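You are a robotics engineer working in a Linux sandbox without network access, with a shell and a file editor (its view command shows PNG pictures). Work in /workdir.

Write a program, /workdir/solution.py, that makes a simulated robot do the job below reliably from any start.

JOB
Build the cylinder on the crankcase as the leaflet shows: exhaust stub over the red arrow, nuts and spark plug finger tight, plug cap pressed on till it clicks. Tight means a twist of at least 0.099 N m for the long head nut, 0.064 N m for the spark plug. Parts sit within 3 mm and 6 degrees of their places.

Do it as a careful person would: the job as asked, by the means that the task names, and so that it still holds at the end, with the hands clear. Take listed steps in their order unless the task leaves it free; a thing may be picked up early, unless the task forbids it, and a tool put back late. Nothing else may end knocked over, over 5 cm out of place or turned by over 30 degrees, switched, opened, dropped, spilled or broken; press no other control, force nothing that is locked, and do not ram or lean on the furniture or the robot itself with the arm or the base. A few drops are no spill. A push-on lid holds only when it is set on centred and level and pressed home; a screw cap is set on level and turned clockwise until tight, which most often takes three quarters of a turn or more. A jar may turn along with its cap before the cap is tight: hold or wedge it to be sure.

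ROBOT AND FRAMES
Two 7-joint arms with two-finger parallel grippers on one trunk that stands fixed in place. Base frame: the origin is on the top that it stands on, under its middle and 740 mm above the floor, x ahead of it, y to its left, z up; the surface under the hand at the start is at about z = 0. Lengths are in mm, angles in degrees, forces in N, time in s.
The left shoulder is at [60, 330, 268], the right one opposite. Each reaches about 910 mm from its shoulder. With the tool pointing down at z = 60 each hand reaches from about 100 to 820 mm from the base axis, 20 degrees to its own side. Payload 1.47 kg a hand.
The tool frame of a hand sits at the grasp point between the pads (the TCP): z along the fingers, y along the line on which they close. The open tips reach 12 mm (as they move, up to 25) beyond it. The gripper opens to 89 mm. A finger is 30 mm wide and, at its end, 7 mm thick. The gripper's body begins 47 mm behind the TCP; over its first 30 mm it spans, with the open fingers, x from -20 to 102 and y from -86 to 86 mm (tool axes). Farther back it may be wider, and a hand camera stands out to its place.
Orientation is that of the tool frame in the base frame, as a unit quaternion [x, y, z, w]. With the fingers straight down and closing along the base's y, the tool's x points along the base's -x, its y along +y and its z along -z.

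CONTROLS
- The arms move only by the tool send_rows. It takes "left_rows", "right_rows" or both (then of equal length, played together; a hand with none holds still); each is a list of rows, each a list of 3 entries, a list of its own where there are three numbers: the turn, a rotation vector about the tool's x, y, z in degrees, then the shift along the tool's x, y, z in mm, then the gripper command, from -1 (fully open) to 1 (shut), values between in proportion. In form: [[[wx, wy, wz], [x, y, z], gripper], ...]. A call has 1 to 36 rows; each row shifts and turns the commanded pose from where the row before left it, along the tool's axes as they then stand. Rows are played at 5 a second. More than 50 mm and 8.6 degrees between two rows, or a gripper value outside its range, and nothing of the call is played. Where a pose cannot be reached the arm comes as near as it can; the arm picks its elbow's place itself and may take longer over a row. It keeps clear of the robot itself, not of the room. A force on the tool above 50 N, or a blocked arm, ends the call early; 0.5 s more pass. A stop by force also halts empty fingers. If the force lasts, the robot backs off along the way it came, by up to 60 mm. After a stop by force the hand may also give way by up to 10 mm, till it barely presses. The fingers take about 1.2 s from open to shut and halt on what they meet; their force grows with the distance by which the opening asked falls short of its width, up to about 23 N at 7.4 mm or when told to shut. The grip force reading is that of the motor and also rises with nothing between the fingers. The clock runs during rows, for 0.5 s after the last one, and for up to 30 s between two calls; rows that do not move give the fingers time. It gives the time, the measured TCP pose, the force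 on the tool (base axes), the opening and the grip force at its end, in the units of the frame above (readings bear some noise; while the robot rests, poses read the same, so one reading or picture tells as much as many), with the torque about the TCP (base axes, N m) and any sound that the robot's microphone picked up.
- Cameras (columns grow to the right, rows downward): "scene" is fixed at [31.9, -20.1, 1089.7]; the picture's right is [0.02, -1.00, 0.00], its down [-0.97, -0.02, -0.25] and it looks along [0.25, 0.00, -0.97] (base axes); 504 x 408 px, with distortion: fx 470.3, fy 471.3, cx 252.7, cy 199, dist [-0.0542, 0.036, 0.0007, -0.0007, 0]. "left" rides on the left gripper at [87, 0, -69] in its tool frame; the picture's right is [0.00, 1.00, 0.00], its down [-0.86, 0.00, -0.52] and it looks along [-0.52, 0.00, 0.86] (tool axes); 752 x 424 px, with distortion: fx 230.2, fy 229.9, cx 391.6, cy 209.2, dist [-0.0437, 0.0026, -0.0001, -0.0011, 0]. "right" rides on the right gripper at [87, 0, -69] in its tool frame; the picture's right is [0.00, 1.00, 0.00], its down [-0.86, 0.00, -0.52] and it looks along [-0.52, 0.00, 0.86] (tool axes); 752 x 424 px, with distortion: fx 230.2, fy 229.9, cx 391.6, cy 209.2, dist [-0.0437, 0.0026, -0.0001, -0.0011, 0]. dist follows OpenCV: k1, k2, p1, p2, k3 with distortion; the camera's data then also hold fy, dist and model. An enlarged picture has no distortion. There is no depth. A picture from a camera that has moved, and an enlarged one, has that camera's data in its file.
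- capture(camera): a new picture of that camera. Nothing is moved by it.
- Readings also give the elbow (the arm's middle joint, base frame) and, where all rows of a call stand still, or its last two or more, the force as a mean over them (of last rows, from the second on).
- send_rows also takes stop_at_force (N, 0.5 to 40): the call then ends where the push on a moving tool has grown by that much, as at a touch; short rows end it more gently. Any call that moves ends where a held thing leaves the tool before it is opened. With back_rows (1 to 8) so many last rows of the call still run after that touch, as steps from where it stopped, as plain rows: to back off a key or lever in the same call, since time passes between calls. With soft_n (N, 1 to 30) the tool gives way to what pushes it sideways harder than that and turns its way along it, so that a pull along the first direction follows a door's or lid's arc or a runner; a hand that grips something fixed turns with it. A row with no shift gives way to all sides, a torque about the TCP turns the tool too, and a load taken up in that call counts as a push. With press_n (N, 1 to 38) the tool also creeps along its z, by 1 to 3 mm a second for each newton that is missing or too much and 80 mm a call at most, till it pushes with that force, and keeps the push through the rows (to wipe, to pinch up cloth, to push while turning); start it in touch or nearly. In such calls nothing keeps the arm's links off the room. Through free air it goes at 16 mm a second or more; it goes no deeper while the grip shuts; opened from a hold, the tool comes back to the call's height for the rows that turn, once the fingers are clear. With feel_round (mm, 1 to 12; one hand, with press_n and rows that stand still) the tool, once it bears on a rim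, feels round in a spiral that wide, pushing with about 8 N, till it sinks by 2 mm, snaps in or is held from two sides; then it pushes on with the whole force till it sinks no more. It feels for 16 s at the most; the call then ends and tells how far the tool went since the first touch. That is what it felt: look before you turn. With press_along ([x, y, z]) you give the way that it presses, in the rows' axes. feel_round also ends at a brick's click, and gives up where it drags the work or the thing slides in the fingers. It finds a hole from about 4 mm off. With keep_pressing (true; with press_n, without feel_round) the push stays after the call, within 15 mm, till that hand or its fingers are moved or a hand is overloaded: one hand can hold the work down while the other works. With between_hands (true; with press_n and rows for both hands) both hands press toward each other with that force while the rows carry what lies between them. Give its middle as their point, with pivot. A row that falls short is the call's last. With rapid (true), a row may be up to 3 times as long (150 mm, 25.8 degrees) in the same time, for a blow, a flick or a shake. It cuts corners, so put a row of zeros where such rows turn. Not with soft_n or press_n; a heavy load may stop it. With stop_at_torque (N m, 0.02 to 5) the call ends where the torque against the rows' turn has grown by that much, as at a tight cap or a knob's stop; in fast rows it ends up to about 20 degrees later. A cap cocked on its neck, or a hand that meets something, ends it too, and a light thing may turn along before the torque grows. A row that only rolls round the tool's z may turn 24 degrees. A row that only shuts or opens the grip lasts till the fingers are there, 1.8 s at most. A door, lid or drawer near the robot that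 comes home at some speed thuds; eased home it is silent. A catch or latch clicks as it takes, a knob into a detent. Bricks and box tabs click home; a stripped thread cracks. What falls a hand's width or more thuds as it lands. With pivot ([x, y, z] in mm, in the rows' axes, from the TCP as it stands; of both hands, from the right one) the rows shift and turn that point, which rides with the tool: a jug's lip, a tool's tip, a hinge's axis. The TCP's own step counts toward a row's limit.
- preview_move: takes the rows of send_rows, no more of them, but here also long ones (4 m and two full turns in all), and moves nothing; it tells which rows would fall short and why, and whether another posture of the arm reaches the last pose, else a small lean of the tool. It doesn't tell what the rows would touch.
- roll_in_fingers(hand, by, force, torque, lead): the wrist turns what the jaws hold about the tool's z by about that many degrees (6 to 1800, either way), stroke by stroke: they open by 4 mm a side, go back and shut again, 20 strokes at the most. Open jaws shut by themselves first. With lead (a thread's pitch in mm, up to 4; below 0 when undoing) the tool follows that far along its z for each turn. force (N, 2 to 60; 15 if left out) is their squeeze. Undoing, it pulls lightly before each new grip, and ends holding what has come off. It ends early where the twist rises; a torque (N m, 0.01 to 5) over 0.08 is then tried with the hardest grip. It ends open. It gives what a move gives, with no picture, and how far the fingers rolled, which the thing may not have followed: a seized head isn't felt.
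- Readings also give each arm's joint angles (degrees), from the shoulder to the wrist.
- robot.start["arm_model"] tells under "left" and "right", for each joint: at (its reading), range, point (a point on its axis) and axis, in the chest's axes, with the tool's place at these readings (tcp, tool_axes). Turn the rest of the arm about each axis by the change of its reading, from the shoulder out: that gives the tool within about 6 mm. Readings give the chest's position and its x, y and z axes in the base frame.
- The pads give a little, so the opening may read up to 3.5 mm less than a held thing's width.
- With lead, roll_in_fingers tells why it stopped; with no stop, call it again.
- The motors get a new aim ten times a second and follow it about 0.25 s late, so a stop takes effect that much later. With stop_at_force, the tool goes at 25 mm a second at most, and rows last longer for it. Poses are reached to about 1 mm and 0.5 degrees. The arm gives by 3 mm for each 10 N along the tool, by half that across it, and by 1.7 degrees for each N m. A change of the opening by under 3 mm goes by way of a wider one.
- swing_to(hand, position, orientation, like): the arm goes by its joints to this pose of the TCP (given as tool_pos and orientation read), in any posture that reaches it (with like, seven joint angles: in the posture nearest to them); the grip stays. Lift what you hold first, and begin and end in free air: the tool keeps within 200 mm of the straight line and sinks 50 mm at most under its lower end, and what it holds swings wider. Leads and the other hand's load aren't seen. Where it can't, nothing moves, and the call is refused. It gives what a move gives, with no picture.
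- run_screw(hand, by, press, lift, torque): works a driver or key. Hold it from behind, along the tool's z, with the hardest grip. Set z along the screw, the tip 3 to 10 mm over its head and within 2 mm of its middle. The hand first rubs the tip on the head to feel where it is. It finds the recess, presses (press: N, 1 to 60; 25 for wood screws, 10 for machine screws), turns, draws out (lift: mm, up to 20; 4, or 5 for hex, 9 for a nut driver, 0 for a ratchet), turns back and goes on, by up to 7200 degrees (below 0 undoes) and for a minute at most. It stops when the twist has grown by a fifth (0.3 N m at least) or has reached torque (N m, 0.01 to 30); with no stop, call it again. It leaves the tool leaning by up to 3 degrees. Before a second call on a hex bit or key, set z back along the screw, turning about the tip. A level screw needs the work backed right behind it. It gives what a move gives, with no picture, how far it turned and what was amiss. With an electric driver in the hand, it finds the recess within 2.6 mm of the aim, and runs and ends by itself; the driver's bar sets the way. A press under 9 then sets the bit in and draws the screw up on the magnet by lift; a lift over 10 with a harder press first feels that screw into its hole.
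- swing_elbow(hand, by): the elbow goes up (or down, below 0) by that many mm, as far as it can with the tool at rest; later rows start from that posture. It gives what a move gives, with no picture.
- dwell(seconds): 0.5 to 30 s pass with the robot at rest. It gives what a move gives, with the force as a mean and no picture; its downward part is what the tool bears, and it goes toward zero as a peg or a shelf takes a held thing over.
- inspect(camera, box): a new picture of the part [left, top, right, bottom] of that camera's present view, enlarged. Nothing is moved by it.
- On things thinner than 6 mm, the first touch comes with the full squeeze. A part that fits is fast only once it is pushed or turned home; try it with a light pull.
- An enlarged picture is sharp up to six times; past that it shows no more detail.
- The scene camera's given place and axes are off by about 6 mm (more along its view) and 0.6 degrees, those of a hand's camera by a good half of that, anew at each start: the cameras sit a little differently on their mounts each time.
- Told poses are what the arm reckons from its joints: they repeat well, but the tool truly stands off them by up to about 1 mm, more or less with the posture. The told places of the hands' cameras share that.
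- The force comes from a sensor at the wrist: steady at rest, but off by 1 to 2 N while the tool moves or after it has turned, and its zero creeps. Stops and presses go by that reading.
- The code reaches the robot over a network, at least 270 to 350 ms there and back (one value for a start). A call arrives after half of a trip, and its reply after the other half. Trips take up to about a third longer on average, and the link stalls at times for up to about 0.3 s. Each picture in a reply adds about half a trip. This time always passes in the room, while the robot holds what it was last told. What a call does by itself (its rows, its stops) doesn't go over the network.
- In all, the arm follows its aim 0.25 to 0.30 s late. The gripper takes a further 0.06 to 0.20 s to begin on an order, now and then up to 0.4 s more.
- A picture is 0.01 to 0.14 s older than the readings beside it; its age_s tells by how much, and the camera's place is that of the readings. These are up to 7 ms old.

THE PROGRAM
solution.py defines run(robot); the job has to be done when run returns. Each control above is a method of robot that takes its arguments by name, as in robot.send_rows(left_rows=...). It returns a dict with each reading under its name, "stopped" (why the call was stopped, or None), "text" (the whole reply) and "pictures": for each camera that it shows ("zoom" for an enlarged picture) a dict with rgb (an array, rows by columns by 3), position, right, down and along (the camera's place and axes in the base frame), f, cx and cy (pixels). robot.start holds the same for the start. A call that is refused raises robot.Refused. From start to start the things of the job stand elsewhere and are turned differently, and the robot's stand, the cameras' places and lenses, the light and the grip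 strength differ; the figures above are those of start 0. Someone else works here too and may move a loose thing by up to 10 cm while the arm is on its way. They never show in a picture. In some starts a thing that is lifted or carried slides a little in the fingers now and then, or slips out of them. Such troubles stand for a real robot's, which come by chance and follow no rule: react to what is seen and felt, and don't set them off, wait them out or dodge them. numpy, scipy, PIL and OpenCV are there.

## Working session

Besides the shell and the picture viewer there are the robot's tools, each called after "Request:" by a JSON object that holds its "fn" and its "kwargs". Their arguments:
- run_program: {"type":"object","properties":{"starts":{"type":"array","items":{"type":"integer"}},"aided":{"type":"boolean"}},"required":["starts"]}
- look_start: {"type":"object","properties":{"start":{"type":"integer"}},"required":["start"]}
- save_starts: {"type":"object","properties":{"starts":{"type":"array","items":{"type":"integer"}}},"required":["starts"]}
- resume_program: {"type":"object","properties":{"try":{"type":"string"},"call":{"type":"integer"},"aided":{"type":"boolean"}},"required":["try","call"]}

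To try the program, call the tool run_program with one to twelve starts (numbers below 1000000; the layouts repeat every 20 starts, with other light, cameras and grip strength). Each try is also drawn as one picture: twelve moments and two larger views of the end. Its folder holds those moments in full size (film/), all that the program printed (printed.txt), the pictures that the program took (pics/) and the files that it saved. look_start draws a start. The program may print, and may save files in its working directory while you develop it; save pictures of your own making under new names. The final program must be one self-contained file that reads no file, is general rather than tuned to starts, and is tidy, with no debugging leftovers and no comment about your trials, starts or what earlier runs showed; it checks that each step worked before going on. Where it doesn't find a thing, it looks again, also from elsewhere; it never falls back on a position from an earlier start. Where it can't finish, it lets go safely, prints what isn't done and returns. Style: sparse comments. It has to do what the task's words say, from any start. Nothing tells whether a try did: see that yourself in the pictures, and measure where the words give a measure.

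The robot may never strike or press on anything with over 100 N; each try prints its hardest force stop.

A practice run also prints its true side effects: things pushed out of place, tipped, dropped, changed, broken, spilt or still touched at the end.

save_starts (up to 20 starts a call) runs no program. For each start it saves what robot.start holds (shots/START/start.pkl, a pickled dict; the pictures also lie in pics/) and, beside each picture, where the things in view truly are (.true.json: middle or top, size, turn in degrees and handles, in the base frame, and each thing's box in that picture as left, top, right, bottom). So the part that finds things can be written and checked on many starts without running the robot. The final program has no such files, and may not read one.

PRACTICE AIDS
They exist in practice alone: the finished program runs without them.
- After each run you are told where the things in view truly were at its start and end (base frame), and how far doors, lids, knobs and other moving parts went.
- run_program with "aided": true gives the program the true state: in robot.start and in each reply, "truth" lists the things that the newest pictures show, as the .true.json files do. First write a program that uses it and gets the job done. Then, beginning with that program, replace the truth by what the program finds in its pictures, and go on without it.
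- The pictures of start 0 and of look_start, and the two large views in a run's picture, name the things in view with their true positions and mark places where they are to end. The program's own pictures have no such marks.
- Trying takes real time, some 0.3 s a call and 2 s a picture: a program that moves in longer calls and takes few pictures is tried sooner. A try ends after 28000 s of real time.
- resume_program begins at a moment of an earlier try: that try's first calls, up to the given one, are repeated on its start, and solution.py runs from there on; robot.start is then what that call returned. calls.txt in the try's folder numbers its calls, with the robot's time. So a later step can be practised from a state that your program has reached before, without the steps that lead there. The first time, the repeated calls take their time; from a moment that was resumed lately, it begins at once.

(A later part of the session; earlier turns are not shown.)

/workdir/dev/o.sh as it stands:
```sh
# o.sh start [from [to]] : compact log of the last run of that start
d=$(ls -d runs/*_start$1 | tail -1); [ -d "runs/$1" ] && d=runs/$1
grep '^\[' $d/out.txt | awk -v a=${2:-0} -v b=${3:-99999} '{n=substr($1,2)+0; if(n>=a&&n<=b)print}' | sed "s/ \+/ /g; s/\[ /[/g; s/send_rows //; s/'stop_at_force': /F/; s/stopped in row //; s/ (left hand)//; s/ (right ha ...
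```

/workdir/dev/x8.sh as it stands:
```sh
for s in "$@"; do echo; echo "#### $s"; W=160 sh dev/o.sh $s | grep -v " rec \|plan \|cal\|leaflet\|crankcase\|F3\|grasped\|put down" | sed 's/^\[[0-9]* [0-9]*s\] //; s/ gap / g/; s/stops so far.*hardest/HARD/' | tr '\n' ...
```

```bash
cd /workdir && for s in 162 163; do echo "#### $s"; W=170 sh dev/o.sh $s 40 | grep -v "scan v\|route" | grep -v " rec .* 0\.[0-4][0-9]* " | head -90; done
```

```text
#### 162
[42 92s] plan left fit 10.63 [259.8 -194.9 38. ] y-0 open 28 -> [270.5 19.9 185. ] y15
[44 100s] rec washer v22 [259.8 -194.9 17.8] 1.0 [259.4 -194.4 17. ] T[0.6 -0.6 0.2] y0 t0
[44 100s] plan left fit 9.35 [259.4 -194.4 38. ] y-0 open 28 -> [270.5 19.9 185. ] y15
[48 112s] grasped 16.1 [-0. 0. 0.7] [46.7 26.6 25.6 103.9 -13.5 52.4 78.2]
[48 112s] == washer 10 (45 55 35 -35) 2 6
[50 118s] > {} [heard: thud] [186.3 122.1 123.2] [0.4 -0.4 0.1] 27.9
[50 118s] dropped at [187. 122.6 0. ]
[67 155s] rec washer v28 [182. 152. 11.1] 0.58 [198.2 153. 34.6] y0 t9.0 T[-12.2 3.9 -34.4] y139.2s
[70 159s] rec washer v30 [182. 154. 11.1] 0.92 [185. 158.5 0. ] T[1. -1.5 0.2] y139.2s
[70 159s] plan right fit 22.21 [214.1 155.8 49.3] y131 open 38 -> [539.7 -314.3 39.3] y30
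[74 185s] plan right fit 8.21 [214.1 155.8 49.3] y131 open 38 -> [540.3 -315.1 39.3] y30
[76 192s] rec head v31 [235.9 174.9 22. ] 0.89 [236.9 174.1 10. ] y41 t0.0 T[0.1 -0.1 -0. ] y-139 t0
[76 192s] plan right fit 6.16 [215. 155.1 49.3] y131 open 38 -> [540.3 -315.1 39.3] y30
[80 202s] grasped 27.9 [-0.4 0. 0.2] [50.8 17.1 22.6 117. -8.9 47.6 -52.3]
[82 215s] > {F3} [19: touch] [540.5 -315.4 39.4] [-0.1 -0.1 -2.8] 27.9
[84 218s] put down [554.7 -340.2 0. ] y-60 t0.0 [12.1 10.9 -10.6 124.1 2.7 45.1 -30.1]
[85 218s] plan right scoop 87.63 [185. 151.4 28.3] y90 t135.0 az90 open 28 -> [263.4 -201. 46.3] y120 t135.0 az120
[87 232s] rec washer v32 [185. 158.5 0.8] 1.0 [186.2 157.7 0. ] T[-0.2 -0.7 0.2] y139.2s
[88 232s] plan right scoop 87.52 [186.2 150.6 28.3] y90 t135.0 az90 open 28 -> [263.4 -201. 46.3] y120 t135.0 az120
[90 246s] > {F4} [4: touch] [186.0 150.2 29.1] [-0.5 0.2 0.9] 27.5
[91 247s] > {F3} [4: touch] [186.1 150.2 29.1] [-0.2 0.1 0.7] 27.5
[94 252s] > {} [3: the held thing left the tool] [186.5 147.6 46.3] [0.1 0.9 0.8] 8.8
[94 252s] RECOVER the right arm did not get there (3: the held thing left the tool; the commanded pose is now the measured one) [186.5 147.6 46.3] y90 t134.8 az90 8.8 [71
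[105 278s] rec washer v36 [188. 162. 11.1] 1.0 [183.7 159.4 0. ] T[2.3 -0.4 0.2] y139.1s
[107 278s] plan left scoop 96.95 [188.7 164.4 28.3] y-135 t135.0 az-135 open 28 -> [266.1 -192.2 46.3] y-165 t135.0 az-165
[109 292s] rec washer v37 [183.7 159.4 0.8] 1.0 [184.2 159.4 0. ] T[1.8 -0.4 0.2] y139.2s
[111 292s] plan left scoop 93.33 [189.2 164.4 28.3] y-135 t135.0 az-135 open 28 -> [266.1 -192.2 46.3] y-165 t135.0 az-165
[114 308s] > {F3} [3: touch] [189.9 163.6 28.3] [0.2 -0.1 0.8] 27.9
[117 312s] > {} [3: the held thing left the tool] [190.1 164.9 41.8] [1.1 -0.5 0.7] 8.8
[117 312s] RECOVER the left arm did not get there (3: the held thing left the tool; the commanded pose is now the measured one) [190.1 164.9 41.8] y-135 t134.7 az-134 8.8
[118 318s] == washer 10 (35) 2 6
[121 324s] rec washer v39 [188. 158. 11.1] 1.0 [182.4 158.2 0. ] T[1.6 -0.2 0.2] y135.2s
[124 324s] plan left scoop 107.37 [181.4 156.5 29.1] y60 t145.0 az60 open 28 -> [257.3 -194.1 47.1] y-0 t145.0 az-0
[126 341s] > swing_elbow {} [by 57 [49.4 -14.6 35.1 151.0 -13.5 69.6 149.4]] [155.0 113.0 117.1] [5.5 -3.2 1.2] 27.9
[127 341s] rec washer v40 [182.4 158.2 0.8] 1.0 [183.9 158.5 0. ] T[0.1 -0.5 0.2] y135.2s
[128 341s] plan left scoop 109.82 [182.9 156.7 29.1] y60 t145.0 az60 open 28 -> [257.3 -194.1 47.1] y-0 t145.0 az-0
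[131 358s] > {F3} [3: touch] [183.1 156.5 29.1] [-0.1 -0.1 0.5] 27.9
[134 364s] grasped 14.7 [1.2 0. 0.9] [47.8 -14.6 36.3 150.9 -13.5 69.6 149. ]
[136 372s] > {F3} [15: touch] [257.6 -193.9 46.2] [-0.1 0.4 0.4] 14.7
[138 376s] put down [259.3 -194.1 18. ] y-60 t0.0 [54.1 26. 35.1 110.9 -59.4 62.3 122.8]
[138 376s] plan left fit 13.34 [259.3 -194.1 38. ] y15 open 28 -> [270.5 19.9 185. ] y30
[140 380s] rec washer v41 [259.3 -194.1 17.8] 1.0 [260.4 -192.8 17. ] y-60 t0.0 T[0.6 -1.2 0.2] y72.2s
[140 380s] plan left fit 9.53 [260.4 -192.8 38. ] y-0 open 28 -> [270.5 19.9 185. ] y15
[145 393s] grasped 14.7 [-0.4 0. 0.4] [29.9 32.8 45.9 103.4 -28.1 55.9 87.4]
[146 393s] hold v42 [92. 90.] [0. 0.6 -0. ] [-0. -0. 0.] 14.7 T[0.7 -0.8 0.1] y65 t179
[146 393s] == washer 0 (45 55 35 -35) 2 6
[148 399s] > {} [heard: thud] [191.1 63.3 121.7] [0.0 0.2 0.3] 26.8
[148 399s] dropped at [191.3 62.6 0. ]
[151 403s] rec washer v44 [194. 70. 11.1] 1.0 [189.2 62.7 -0. ] T[1.8 -0.7 0.2] y99.1s
[153 403s] plan left scoop 101.98 [194.1 67.7 29.8] y-135 t135.0 az-135 open 28 -> [266.1 -192.2 46.8] y-165 t135.0 az-165
[155 420s] rec washer v45 [189.2 62.7 0.8] 1.0 [189.3 62.9 0. ] T[1.7 -0.9 0.2] y99.2s
[157 420s] > preview_move {} ["left hand would fall short: row 10 (row 10: the arm would meet the robots body; short by 77.0 mm and 8.0 degrees; another posture of the ar
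[158 420s] plan left scoop 104.46 [194.3 67.9 29.8] y-135 t135.0 az-135 open 28 -> [266.1 -192.2 46.8] y-165 t135.0 az-165
[161 440s] > {F3} [3: touch] [194.3 68.0 29.8] [-0.5 0.1 -0.1] 27.5
[163 443s] RECOVER the fingers missed the washer [193.8 68. 29.6] y-135 t134.7 az-135 10.3 [46.9 4.6 -9.9 157.8 66.8 50.9 -157.4]
[164 444s] > {F15} [3: the held thing left the tool] [194.2 67.6 33.7] [-0.4 -0.5 0.5] 9.2
[167 451s] rec washer v47 [194. 70. 11.1] 1.0 [190.1 62.4 0. ]
[170 451s] plan left scoop 123.36 [191.9 63.5 30.6] y30 t145.0 az-150 open 28 -> [261.1 -193. 47.6] y30 t145.0 az-150
[172 469s] rec washer v48 [190.1 62.4 0.8] 1.0 [190. 62.4 0. ]
[175 469s] plan left scoop 122.37 [191.8 63.4 30.6] y30 t145.0 az-150 open 28 -> [261.1 -193. 47.6] y30 t145.0 az-150
[178 488s] > {F3} [5: touch] [192.6 63.8 29.1] [-0.1 -0.3 0.2] 28.4
[181 494s] grasped 14.7 [-2. 0. -0.1] [20.9 -10.6 12.3 150.4 37.3 63.7 38.6]
[183 502s] > {F3} [15: touch] [262.4 -192.3 46.2] [-0.2 -0.6 0.8] 14.7
[185 506s] put down [259.3 -194.1 17. ] [33.7 29. 22.3 103.8 29. 56.9 66.1]
[185 506s] plan left fit 13.33 [259.3 -194.1 38. ] y15 open 28 -> [270.5 19.9 185. ] y30
[187 511s] rec washer v49 [259.3 -194.1 17.8] 1.0 [259.8 -192.9 17. ] T[0.2 -1.1 0.2] y103.2s
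[187 511s] plan left fit 9.54 [259.8 -192.9 38. ] y-0 open 28 -> [270.5 19.9 185. ] y15
[192 525s] grasped 15.6 [-0.1 0. -0.4] [54.9 24.9 16. 104.6 -8.3 51.5 74.5]
[193 525s] hold v50 [90. 90.] [-0. 0.5 -0. ] [-0. -0. -0.] 15.6 T[1.1 -0.8 0. ] y104.1s
[193 525s] RECOVER washer [259.1 -191.7 112.8] y-0 t179.7 15.6 [54.9 24.9 16. 104.6 -8.3 51.5 74.5]
[197 536s] put down [259.3 -194.1 22.4] [55.1 25.2 15.8 104.3 -8.4 51.5 74.5]
[198 541s] end real 829
#### 163
[43 95s] plan left fit 14.77 [261.6 -206.5 38. ] y-0 open 28 -> [270.6 119.3 185. ] y30
[45 103s] rec washer v23 [261.6 -206.5 17.8] 1.0 [259.9 -204.4 17. ] T[0.1 -0.6 0.2] y0 t0
[45 103s] plan left fit 12.6 [259.9 -204.4 38. ] y-0 open 28 -> [270.6 119.3 185. ] y30
[49 115s] grasped 16.0 [-0. 0. 0.] [49. 27.8 23.5 101.8 -13. 52.9 78.1]
[49 115s] == washer 10 (45 55 35 -35) 3 6
[51 120s] > {} [heard: thud] [187.3 -48.3 121.4] [0.0 0.5 -0.1] 27.6
[51 120s] dropped at [187.2 -49.2 0. ]
[54 125s] rec washer v25 [190. -40. 11.1] 1.0 [187.7 -49.4 -0. ] T[-0.7 1.4 0.2] y0 t0
[54 125s] plan left fit 0.34 [213.5 -66.5 66.9] y-45 open 28 -> [554.7 300.5 56.9] y30
[56 144s] rec spark plug v26 [213.5 -66.5 42. ] 0.68 [213. -65.7 10. ] y45 t0.0 T[0. -0.3 -0. ] y-15 t0
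[58 150s] rec spark plug v27 [213. -65.7 42. ] 0.64 [212.9 -65.6 10. ] y-16 t0.0 T[0.1 -0.4 0. ] y-15 t0
[58 150s] tri [212.9 -65.7 10. ] y-16 t0.0 T[0.1 -0.3 0. ] y-15 t0
[58 150s] plan left fit 0.41 [212.9 -65.7 66.9] y-31 open 28 -> [554.7 300.5 56.9] y45
[63 165s] grasped 12.0 [-1. 0. 0.3] [47.9 0.6 21. 136.3 -0.3 43. 38.4]
[65 175s] > {F3} [19: touch] [554.7 302.0 57.4] [0.3 0.2 0.2] 12.0
[67 179s] put down [554.7 300.5 0. ] y60 t0.0 [17.3 13.9 -14.7 120.2 5.1 46.5 44.5]
[70 179s] plan left scoop 86.19 [194.8 -49.4 28.3] y-180 t135.0 az-180 open 28 -> [265.9 -201. 46.3] y-150 t135.0 az-150
[73 198s] rec washer v28 [187.7 -49.4 0.8] 1.0 [186.3 -47.4 0. ] T[0.7 -0.6 0.2] y0 t0
[74 198s] plan left scoop 81.91 [193.4 -47.4 28.3] y-180 t135.0 az-180 open 28 -> [265.9 -201. 46.3] y-150 t135.0 az-150
[77 214s] > {F3} [5: touch] [194.4 -47.7 28.4] [-0.2 0.1 0.3] 27.6
[79 218s] RECOVER the fingers missed the washer [196.7 -48.2 28.6] y180 t135.0 az180 13.2 [21.2 33.1 33. 121. 20.5 60.7 -140.8]
[84 232s] rec washer v30 [188. -38. 11.1] 0.94 [186.2 -47.9 -0. ] T[-0.2 0.9 0.2] y0 t0
[87 232s] plan left scoop 93.76 [192.3 -51.5 28.3] y150 t135.0 az150 open 28 -> [265.9 -201. 46.3] y-150 t135.0 az-150
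[89 249s] > swing_elbow {} [by 42 [40.8 40.9 19.6 83.9 8.5 97.0 -151.4]] [255.6 -88.0 116.5] [-0.3 0.2 0.0] 28.4
[90 249s] rec washer v31 [186.2 -47.9 0.8] 1.0 [185. -45.5 0. ] T[1. -1.5 0.2] y0 t0
[92 249s] plan left scoop 90.07 [191.1 -49. 28.3] y150 t135.0 az150 open 28 -> [265.9 -201. 46.3] y-150 t135.0 az-150
[94 263s] > {F4} [4: touch] [191.1 -48.6 28.4] [-0.1 -0.3 0.9] 28.4
[95 265s] > {F3} [4: touch] [191.6 -48.1 28.4] [0.0 0.1 0.3] 28.4
[98 272s] grasped 14.8 [0.3 0. 0.6] [40.4 40. 20. 85.5 8.5 96. -151.6]
[100 281s] > {F3} [15: touch] [267.2 -201.6 45.5] [-0.7 -0.2 1.0] 14.8
[102 285s] put down [259.8 -204.5 18. ] y60 t0.0 [33.9 33.6 16.9 98.4 38.8 64.9 -123. ]
[102 285s] plan left fit 12.69 [259.8 -204.5 38. ] y-180 open 28 -> [270.6 119.3 185. ] y-150
[104 290s] rec washer v32 [259.8 -204.5 17.8] 1.0 [261.6 -204.1 17. ] y60 t0.0 T[0.4 -0.9 0.2] y59 t0
[104 290s] plan left fit 13.06 [261.6 -204.1 38. ] y-180 open 28 -> [270.6 119.3 185. ] y-150
[108 300s] grasped 15.3 [0.8 0. 0. ] [61.6 26.3 9.1 101.8 -5.5 52.1 -106.6]
[109 300s] hold v33 [92. 92.] [-0.3 0.3 0. ] [-0. -0. -0.] 15.3 T[-0.5 -0.3 -0.4] y60 t0
[109 300s] == washer 10 (55) 2 6
[111 307s] > {} [heard: thud] [489.5 38.1 121.3] [-0.3 0.4 -0.2] 27.2
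[111 307s] dropped at [491.4 36.8 0. ]
[114 313s] rec washer v35 [504. 40. 11.1] 1.0 [508.2 36.4 0. ] T[-0.2 -0.4 0.2] y-50.1s
[114 313s] plan left scoop 114.17 [498. 30.4 26.6] y30 t125.0 az30 open 28 -> [265.7 -194.3 44.6] y-120 t125.0 az-120
[116 328s] rec washer v36 [508.2 36.4 0.8] 1.0 [509.6 36.9 0. ] T[-1.6 -0.9 0.2] y-50.2s
[116 328s] plan left scoop 115.44 [499.3 31. 26.6] y30 t125.0 az30 open 28 -> [265.7 -194.3 44.6] y-120 t125.0 az-120
[119 343s] > {F3} [3: touch] [498.5 30.7 26.7] [0.1 0.1 0.3] 27.6
[122 348s] > {} [4: the held thing left the tool] [494.1 29.3 53.6] [0.6 0.7 0.0] 9.2
[122 348s] RECOVER the left arm did not get there (4: the held thing left the tool; the commanded pose is now the measured one) [494.1 29.3 53.6] y30 t125.0 az30 9.2 [32.
[126 359s] rec washer v38 [506. 46. 11.1] 1.0 [507.6 40.1 0. ] T[0.4 -1.1 0.2] y-58.1s
[126 359s] plan left scoop 116.08 [499.2 31.7 26.6] y45 t125.0 az45 open 28 -> [251.4 -196.2 44.6] y-45 t125.0 az-45
[128 374s] rec washer v39 [507.6 40.1 0.8] 1.0 [508.4 40.2 0. ] T[-0.4 -1.2 0.2] y-58.2s
[128 374s] plan left scoop 116.46 [498.2 34.2 26.6] y30 t125.0 az30 open 28 -> [265.7 -194.3 44.6] y-120 t125.0 az-120
[132 393s] > {F3} [4: touch] [497.9 34.7 26.9] [0.1 0.0 0.9] 28.0
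[135 398s] > {} [3: the held thing left the tool] [497.8 31.8 43.4] [-0.1 -1.4 0.7] 9.7
[135 398s] RECOVER the left arm did not get there (3: the held thing left the tool; the commanded pose is now the measured one) [497.8 31.8 43.4] y30 t125.2 az29 9.7 [38.
[136 402s] == washer 0 (45 55 35 -35) 3 6
[139 408s] rec washer v41 [506. 44. 11.1] 1.0 [509.8 38.5 0. ] T[0.2 -0.5 0.2] y-48.1s
[139 408s] plan left scoop 119.1 [499.5 32.5 26.6] y30 t125.0 az30 open 28 -> [265.7 -194.3 44.6] y-120 t125.0 az-120
[141 425s] rec washer v42 [509.8 38.5 0.8] 1.0 [511.1 38.7 0. ] T[-1.1 -0.7 0.2] y-48.1s
[141 425s] plan left scoop 121.6 [500.8 32.7 26.6] y30 t125.0 az30 open 28 -> [265.7 -194.3 44.6] y-120 t125.0 az-120
[144 442s] > {F3} [4: touch] [500.5 32.4 26.9] [-0.1 -0.2 0.2] 27.6
[147 448s] grasped 14.8 [0.3 0. 0.9] [42.2 21.5 15.8 121.2 -73.1 65.4 136.9]
[149 458s] > {} [the left forearm leant on something up to 24 N 7: the held thing left the tool] [270.4 -195.2 120.7] [0.5 -0.5 0.0] 9.2
[149 458s] RECOVER the left arm did not get there (7: the held thing left the tool; the commanded pose is now the measured one) [270.4 -195.2 120.7] y-121 t124.8 az-120 9
[151 467s] > swing_elbow {} [by 27 [-134.3 24.6 161.2 111.1 -7.8 92.2 27.9]] [389.8 210.3 399.5] [-0.1 -0.3 -0.5] 88.3
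[182 540s] rec washer v53 [268. -208. 11.1] 0.97 [274.9 -215.3 18.2] y1 t19.5 az-31 T[-3.2 4.4 -2.9] y147 t142
[182 540s] plan right fit 1.88 [260.3 -40.3 38. ] y-0 open 28 -> [271.8 118.2 185. ] y15
[184 549s] rec washer v54 [260.3 -40.3 17.8] 1.0 [260.6 -41.2 17. ] T[-0.6 1.2 0.2] y0 t0
[184 549s] plan right fit 0.14 [260.6 -41.2 38. ] y-0 open 28 -> [271.8 118.2 185. ] y15
[188 560s] grasped 16.0 [0.4 0. 0.1] [32.7 -12.7 22.9 150.4 7.5 41.8 49.4]
[189 560s] hold v55 [90. 92.] [-0.9 -1.1 0. ] [0. -0. 0.] 16.0 T[0.3 1.4 0.3] y0 t1
[189 560s] RECOVER washer [260.3 -44.4 112. ] y0 t179.8 16.0 [32.7 -12.7 22.9 150.4 7.5 41.8 49.4]
[193 570s] put down [260.8 -40.9 21.9] [32.1 -12.9 23.3 150.7 7.7 41.6 49. ]
[194 574s] end real 863
```

```bash
cd /workdir && sh dev/x8.sh 109 151 125 | cut -c1-520; for s in 164 165 166 168 161; do echo "#### $s"; W=150 sh dev/o.sh $s 40 | grep "==\|RECOV\|grasped\|F3\|F4\|leant\|scoop" | awk '!/scoop/{if(l)print l; l=""; print} /scoop/{l=$0}' | cut -c1-150; done
```

```text
#### 109
TRY base gasket 24 [37] pre 1 lean 25 15 None|touch g24.1 z 0.38 [0.2 0.2 0.8] ff 0.1|37 g37.0 z -0.72 [-0.3 0.1 1.1] ff 0.1|up g36.3 z 20.18 [0.2 0.3 -0.2] ff 0.1|RESULT g36.3 T[-0.4 0.6 41.5] y-30 t0
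TRY base gasket 24 [42] pre 2 lean 45 15 None|touch g23.8 z 0.37 [-0.1 -0.4 0.4] ff 0.1|42 g41.9 z 0.17 [0.0 -0.3 -0.4] ff 0.1|up g41.9 z 19.97 [-0.1 -0.1 -0.2] ff 0.0|RESULT g41.6 T[-7.4 -12.2 0.5] y-30 t0
TRY base gasket 88.8 [77] pre -1 lean 45 15 None|touch g88.8 z 0.14 [0.3 0.0 1.6] ff 0.0|77 g79.5 z 2.54 [-1.6 -0.2 4.6] ff 6.2|up g79.5 z 20.34 [0.0 -0.3 0.3] ff 5.5|RESULT g79.5 T[-0.4 0.4 37.5] y-30 t0
TRY base gasket 88.8 [74] pre 0 lean 45 15 None|touch g88.8 z 0.24 [-0.2 0.1 0.4] ff 0.5|74 g79.2 z 2.84 [-2.1 -0.1 6.5] ff 15.5|up g79.2 z 20.14 [0.5 -0.2 -0.3] ff 15.2|RESULT g79.2 T[-1.7 -0.5 37.5] y-30 t0|end real 174|
#### 151
TRY head gasket 70 [60] pre 0 lean 0 0 None|touch g70.0 z 0.43 [-0.1 0.1 0.5] ff 0.0|60 g60.8 z 2.63 [-1.0 -0.8 4.0] ff 1.7|up g60.0 z 20.33 [0.2 -0.1 -0.5] ff 0.1|RESULT g60.0 T[-0.9 -0.6 0.5] y0 t0
TRY head gasket 70 [58] pre 2 lean 0 0 None|touch g70.5 z 0.33 [-0.4 0.2 0.8] ff 0.4|58 g59.5 z 3.33 [-1.7 0.6 9.3] ff 2.9|> {} [4: the held thing left the tool] [556.4 368.8 25.1] [-0.1 0.3 0.4] 58.0|up g58.0 z 6.63 [-0.1 0.3 0.4] ff 0.0|RESULT g58.0 T[-0.4 0.4 0.5] y0 t0
TRY head gasket 20 [33] pre 1 lean -25 -15 None|touch g20.5 z 0.31 [-0.4 -0.3 1.4] ff 0.1|33 g33.2 z -0.29 [-0.8 0.5 2.1] ff 0.1|up g32.8 z 20.31 [0.3 -0.3 0.0] ff 0.0|RESULT g32.8 T[0.4 0.8 40.5] y0 t0
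DRAG head gasket [0 0 0] 3 0.8 [30 0 0]|touch g4.0 z 0.61 [-0.3 -0.2 0.6] ff 0.0|dragged g0.0 z 1.11 [-1.7 0.1 5.3] ff 3.4|> {} [3: the held thing left the tool] [590.6 369.2 48.1] [1.4 0.1 3.8] 2.5|the left arm did not get there (3: the held thing left the tool; the commanded pose is now the measured one)
DRAG head gasket [0 0 0] 44 1 [-30 0 0]|touch g44.5 z 1.76 [0.3 0.1 0.1] ff 0.1|dragged g44.5 z 1.56 [0.6 -0.1 3.1] ff 0.2|RESULT moved [-30. 0.3 0. ] T[-8.2 1. 0.5] y-1 t0|end real 182|
#### 125
PROFILE [0. 1. 0.] 0 model low 0.0|gap 0.0 z 0.24 [0.4 1.7 2.8] ff 21.6
PROFILE [0. 1. 0.] -15 model low -3.88|gap 0.0 z 4.29 [-1.0 -0.4 0.8] ff 22.1
PROFILE [0. 1. 0.] 25 model low -6.34|gap 0.0 z 0.17 [-0.1 0.8 2.5] ff 21.9
PROFILE [0. 1. 0.] 45 model low -10.61|gap 0.0 z -0.16 [0.2 -0.6 2.5] ff 22.0
PROFILE [1. 0. 0.] -12 model low -1.46|gap 0.0 z -0.58 [1.3 1.6 2.6] ff 21.8
PROFILE [1. 0. 0.] -25 model low -2.96|gap 0.0 z -0.84 [-0.6 0.2 2.3] ff 21.6
PROFILE [1. 0. 0.] -35 model low -4.02|gap 0.0 z -1.09 [-1.9 0.7 2.4] ff 21.7|> swing_elbow {} [by 41 [27.3 23.8 25.9 121.1 75.6 17.2 -22.0]] [400.0 -143.9 92.6] [-0.6 -0.1 0.2] 0.0
PROFILE [1. 0. 0.] -42 model low -4.68|gap 0.0 z -1.31 [1.0 -1.5 2.5] ff 21.7|end real 262|
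#### 164
[48 97s] grasped 15.9 [0.4 0. 0.3] [45.9 -20.6 3.5 158.2 1.8 42.3 48. ]
[48 97s] == washer 10 (45 55 35 -35) 2 16
[55 120s] plan right scoop 84.52 [552. -151.4 28.3] y0 t135.0 az0 open 28 -> [264.1 -100.8 46.3] y120 t135.0 az120
[58 138s] > {F3} [4: touch] [551.7 -151.0 28.7] [0.0 0.0 0.8] 28.4
[60 141s] RECOVER the fingers missed the washer [551.5 -150.8 28.1] y-0 t134.6 az-0 0.0 [-11.7 26.8 33.5 131.9 -130.7 31.7 138.2]
[67 167s] plan right scoop 82.41 [542.8 -244.9 28.3] y-45 t135.0 az-45 open 28 -> [255.6 -89.7 46.3] y-45 t135.0 az-45
[71 186s] > {F3} [4: touch] [542.9 -244.8 28.6] [0.1 -0.1 0.7] 28.1
[73 189s] RECOVER the fingers missed the washer [544.2 -242.8 29.5] y-46 t134.7 az-45 0.0 [7.8 23.8 15.6 130.4 -87.6 46.6 142.3]
[75 196s] == washer 10 (-35) 2 6
[80 214s] plan right scoop 103.12 [548.1 -251.8 29.1] y-60 t145.0 az120 open 28 -> [261.6 -96.5 47.1] y-60 t145.0 az120
[83 231s] > {F3} [5: touch] [549.0 -251.8 29.5] [0.0 0.2 0.5] 27.5
[85 234s] RECOVER the fingers missed the washer [550. -252.3 29.7] y-60 t145.2 az120 11.9 [8.9 36.7 -13.8 102.8 39.7 69. 32.4]
[92 258s] plan right scoop 102.5 [547.4 -249. 29.1] y-90 t145.0 az90 open 28 -> [261.6 -96.5 47.1] y-60 t145.0 az120
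[95 271s] > {F3} [4: touch] [547.5 -249.7 29.7] [-0.4 -0.2 0.5] 27.5
[97 275s] RECOVER the fingers missed the washer [548.6 -250.2 30.9] y-90 t145.1 az90 10.0 [9.5 27.7 -13.2 118.9 56. 52.3 44.6]
[98 280s] == washer 0 (45 55 35 -35) 2 16
[103 296s] plan right scoop 81.65 [547.3 -238.1 28.3] y-75 t135.0 az-75 open 28 -> [255.6 -89.7 46.3] y-45 t135.0 az-45
[106 312s] > {F3} [4: touch] [547.7 -238.1 28.8] [0.0 0.0 0.9] 28.4
[109 318s] grasped 14.9 [-0.1 0. 0.7] [30.6 25.4 6.5 108.4 -46.1 73.8 136.4]
[111 326s] > {F3} [15: touch] [255.8 -89.9 45.6] [0.1 0.5 0.3] 14.9
[121 351s] grasped 14.9 [0.8 0. -0.5] [53.2 -20.5 -4.1 158.1 -2.1 42.7 51.3]
[122 351s] RECOVER washer [263.2 -95.7 112.4] y-0 t179.6 14.9 [53.2 -20.5 -4.1 158.1 -2.1 42.7 51.3]
#### 165
[51 108s] grasped 16.0 [-0.1 0. -0.1] [49.3 24.4 27.5 107.8 -14.3 51.5 83.9]
[51 108s] == washer 0 (45 55 35 -35) 2 6
[59 134s] plan left scoop 81.66 [467.7 258.7 28.3] y-60 t135.0 az-60 open 28 -> [215.1 -190.1 46.3] y-150 t135.0 az-150
[63 153s] > {F3} [4: touch] [467.4 259.5 28.6] [-0.2 0.4 0.7] 27.6
[66 159s] grasped 14.8 [0.1 0. 0.7] [18.8 -10.6 -36.6 154.5 63.3 43.1 -129.7]
[68 168s] > {F3} [15: touch] [214.1 -189.6 45.8] [-0.2 0.3 0.2] 14.8
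[78 189s] grasped 16.0 [0.1 0. 0.2] [70.8 21.5 3.7 108.7 -1.8 50.1 -104.8]
[79 189s] == washer 10 (45 55 35 -35) 1 6
[86 216s] plan left scoop 89.65 [380.7 58.6 38.3] y90 t135.0 az90 open 28 -> [215.1 -190.1 46.3] y-150 t135.0 az-150
[89 230s] > {F3} [4: touch] [380.5 58.4 38.8] [-0.4 0.3 0.7] 28.0
[92 235s] grasped 14.8 [-0.1 0. 1. ] [46.5 38. 15.3 87.4 -29. 98. 159.2]
[95 248s] > {F3} [15: touch] [216.2 -190.0 45.7] [0.2 -0.1 0.8] 14.8
[105 266s] grasped 15.2 [-0.4 0. 0.1] [52.6 22.9 23.4 108.8 -11.5 50.3 -98.6]
[106 266s] == washer 10 (45 55 35 -35) 2 4
[113 290s] plan left scoop 88.2 [392. 44.3 38.3] y75 t135.0 az75 open 28 -> [215.8 -191.8 46.3] y-165 t135.0 az-165
[117 306s] > {F3} [3: touch] [392.2 44.0 38.9] [0.0 0.5 1.2] 28.4
[120 311s] RECOVER the left arm did not get there (3: the held thing left the tool; the commanded pose is now the measured one) [390.3 39.5 56.8] y75 
[132 348s] grasped 16.0 [0.4 0. 0.1] [53.8 13.8 18.9 121. -6.5 46.2 -103.1]
[133 348s] RECOVER washer [212.5 -138.3 111.8] y-180 t179.7 16.0 [53.8 13.8 18.9 121. -6.5 46.2 -103.1]
#### 166
[51 110s] grasped 15.9 [-0.4 0. -0.1] [47.7 27.4 24.8 102.5 -14. 53. 78.8]
[51 110s] == washer 10 (55) 3 16
[60 140s] plan left scoop 101.19 [378.3 192.9 36.6] y-105 t125.0 az-105 open 28 -> [272.3 -197. 44.6] y-165 t125.0 az-165
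[64 158s] > {F3} [3: touch] [378.8 193.0 36.6] [0.2 0.2 0.6] 27.6
[67 164s] grasped 14.8 [0.1 0. 0.1] [52.4 17.2 -65.9 138.1 58.7 85.8 -156. ]
[79 197s] grasped 15.2 [0.2 0. 0.3] [92.5 27.8 -26.8 102.5 15.5 53.3 -121.3]
[80 197s] == washer 10 (45 55 35 -35) 2 6
[89 224s] plan left scoop 81.06 [310. 195.5 38.3] y-105 t135.0 az-105 open 28 -> [267.7 -198.2 46.3] y-165 t135.0 az-165
[93 242s] > {F3} [4: touch] [310.3 195.3 38.1] [-0.3 -0.1 0.4] 27.6
[96 247s] RECOVER the left arm did not get there (3: the held thing left the tool; the commanded pose is now the measured one) [309.6 197.1 51.5] y-10
[104 273s] plan left scoop 81.06 [308.2 194.7 38.3] y-105 t135.0 az-105 open 28 -> [267.7 -198.2 46.3] y-165 t135.0 az-165
[108 289s] > {F3} [4: touch] [308.3 195.1 38.3] [-0.3 -0.3 0.3] 27.6
[111 294s] RECOVER the left arm did not get there (4: the held thing left the tool; the commanded pose is now the measured one) [311.6 207. 65.3] y-10
[112 300s] == washer 10 (35) 3 16
[117 318s] plan left scoop 101.26 [311.7 189.9 39.1] y-120 t145.0 az-120 open 28 -> [262.9 -200.1 47.1] y-180 t145.0 az-180
[121 336s] > {F3} [4: touch] [311.8 189.9 39.0] [-0.2 0.1 0.6] 28.4
[124 341s] grasped 14.8 [0.7 0. 0.6] [33.4 -12.4 -33.6 150.7 27. 60.7 -136.4]
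[134 370s] grasped 15.6 [-0.9 0. -0.3] [78.4 25.6 -10.5 102.6 6.4 52.4 -130. ]
[135 370s] RECOVER washer [260. -199.8 114.7] y165 t179.5 15.6 [78.4 25.6 -10.5 102.6 6.4 52.4 -130. ]
#### 168
[48 96s] grasped 80.0 [-0.9 0. 0.7] [60.3 44.3 20.8 76.8 -16.5 61.8 -6.8]
[48 96s] == base gasket 10 (55) 2 6
[55 118s] plan right scoop 110.34 [505.3 -276. 21.1] y87 t125.0 az87 open 88.8 -> [231.4 291.3 39.1] y90 t125.0 az90
[58 128s] > {F3} [4: touch] [505.7 -276.0 19.4] [0.2 0.0 0.3] 88.8
[61 133s] grasped 80.0 [0.4 0. 1.4] [-4.5 20.9 -17.7 122.8 59.5 76.7 -145.6]
[74 166s] grasped 80.0 [0.3 0. 0.2] [88.9 44.4 -21.1 76.5 16.7 61.9 -24.3]
[75 166s] == base gasket 10 (-35) 2 6
[82 188s] plan right scoop 138.77 [508. -270.4 21.2] y-92 t145.0 az88 open 88.8 -> [227.9 295.3 39.2] y0 t145.0 az-180
[85 197s] > {F3} [6: touch] [508.5 -270.6 18.7] [0.2 -0.1 0.7] 88.8
[88 203s] grasped 79.2 [-0.2 0. 0.9] [24. 15. -38.8 126.2 50. 62.7 45.5]
[90 214s] > {F3} [15: touch] [228.7 295.8 39.0] [-0.4 0.5 0.2] 79.2
[100 232s] grasped 80.0 [0.2 0. -0.1] [81.9 42.8 -10.1 77.4 7.7 60.4 70. ]
[101 232s] == base gasket 10 (45 55 35 -35) 2 12
[109 256s] plan right scoop 87.35 [487.1 -280.2 21.5] y91 t135.0 az91 open 88.8 -> [231.4 295. 39.5] y90 t135.0 az90
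[112 266s] > {F3} [6: touch] [487.2 -281.1 19.4] [-0.2 -0.3 0.4] 88.8
[114 269s] RECOVER the fingers missed the base gasket [488.6 -281.5 24.8] y91 t135.1 az91 69.2 [127.1 -32. -137.7 130.3 34.3 42.4 -133.2]
[122 288s] plan right scoop 112.34 [490.2 -277.6 21.5] y91 t135.0 az91 open 88.8 -> [231.4 295. 39.5] y90 t135.0 az90
[125 299s] > {F3} [6: touch] [489.8 -277.4 19.4] [-0.5 -0.1 0.7] 88.8
[127 302s] RECOVER the fingers missed the base gasket [493.2 -279.2 24.1] y90 t135.0 az91 70.8 [22.1 30.9 -36.1 125.5 69.2 69.8 -152.8]
[129 310s] RECOVER base gasket [487.8 -347.4 102.5] y91 t135.3 az90 78.0 [17.8 21.5 -42.4 123.3 55.6 77.1 -148. ]
#### 161
[44 93s] grasped 80.1 [-0.7 0. 0.6] [53.3 36.9 19.7 88.2 -13.5 57. -13.3]
[44 93s] == base gasket 0 (45 55 35 -35) 2 6
[51 114s] plan right scoop 83.25 [560.9 -348.2 21.5] y92 t135.0 az92 open 88.8 -> [281.6 244.3 39.5] y90 t135.0 az90
[54 124s] > {F3} [7: touch] [560.7 -348.8 18.8] [-0.5 -0.1 0.7] 88.9
[57 130s] grasped 79.2 [0.9 0. 1. ] [-18.2 32.6 -9.9 98.5 43.9 80.5 -140. ]
[61 147s] > {F3} [15: touch] [281.3 243.8 38.3] [0.3 0.4 0.9] 79.2
[69 165s] grasped 80.1 [0. 0. 0.1] [77.9 36.1 -11.4 88.6 8. 55.9 -26.1]
[70 165s] == base gasket 10 (45 55 35 -35) 3 6
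[70 165s] RECOVER nospot [282.1 245.3 100.1] y90 t179.6 80.1 [77.9 36.1 -11.4 88.6 8. 55.9 -26.1]
[74 178s] RECOVER nospot [283.1 243.2 100.2] y90 t179.3 88.9 [77.8 35.5 -11.4 89.8 8. 54.8 -26.3]
```

```bash
cd /workdir && tail -n 22 runs/024_start168/out.txt | cut -c1-420; grep -h "leant" runs/024_start163/out.txt | cut -c1-300; grep -h "^\[149" runs/024_start163/out.txt | cut -c1-400; sed -n 128,133p runs/024_start168/calls.txt | cut -c1-200; ls runs/024_start163/film
```

```text
[122 288s]  plan right scoop 112.34 [ 490.2 -277.6   21.5] y91 t135.0 az91 open 88.8 -> [231.4 295.   39.5] y90 t135.0 az90 0.7s
[125 299s]   > send_rows {'stop_at_force': 3} ['stopped in row 6 (right hand): touch'] [489.8, -277.4, 19.4] [-0.5, -0.1, 0.7] 88.8
[127 302s] RECOVER the fingers missed the base gasket [ 493.2 -279.2   24.1] y90 t135.0 az91 70.8 [  22.1   30.9  -36.1  125.5   69.2   69.8 -152.8]
[129 310s] RECOVER base gasket [ 487.8 -347.4  102.5] y91 t135.3 az90 78.0 [  17.8   21.5  -42.4  123.3   55.6   77.1 -148. ]
[130 315s] Traceback (most recent call last):
  File "solution.py", line 1908, in run
    try: _run(Spy(robot))
         ~~~~^^^^^^^^^^^^
  File "solution.py", line 1980, in _run
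    job.recover(); job.rise()
                   ~~~~~~~~^^
  File "solution.py", line 1346, in rise
    self.travel(self.active, hand_down([370, self.active.outward * 210, 340], 0))
    ~~~~~~~~~~~^^^^^^^^^^^^^^^^^^^^^^^^^^^^^^^^^^^^^^^^^^^^^^^^^^^^^^^^^^^^^^^^^^
  File "solution.py", line 1350, in travel
    arm.move(*route(self.scene, arm, goal))
    ~~~~~~~~^^^^^^^^^^^^^^^^^^^^^^^^^^^^^^^
  File "solution.py", line 769, in move
    raise Trouble(f'the {self.side} arm did not get there ({self.reply["stopped"] or "out of reach"})')
<run_path>.Trouble: the right arm did not get there (out of reach)

[130 315s] end real 524
[149 458s]   > send_rows {} ['the left forearm leant on something, up to 24 N', 'stopped in row 7 (left hand): the held thing left the tool'] [270.4, -195.2, 120.7] [0.5, -0.5, 0.0] 9.2
[149 458s]   > send_rows {} ['the left forearm leant on something, up to 24 N', 'stopped in row 7 (left hand): the held thing left the tool'] [270.4, -195.2, 120.7] [0.5, -0.5, 0.0] 9.2
[149 458s] RECOVER the left arm did not get there (stopped in row 7 (left hand): the held thing left the tool; the commanded pose is now the measured one) [ 270.4 -195.2  120.7] y-121 t124.8 az-120 9.2 [-15.2  66.4  73.4 127.3 -27.8  14.  -59.5]
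128 304.5 s send_rows
129 310.2 s send_rows
130 315.0 s send_rows
00_0s.png
01_26s.png
02_47s.png
03_76s.png
04_109s.png
05_144s.png
06_198s.png
07_239s.png
08_300s.png
09_394s.png
10_472s.png
11_574s.png
```

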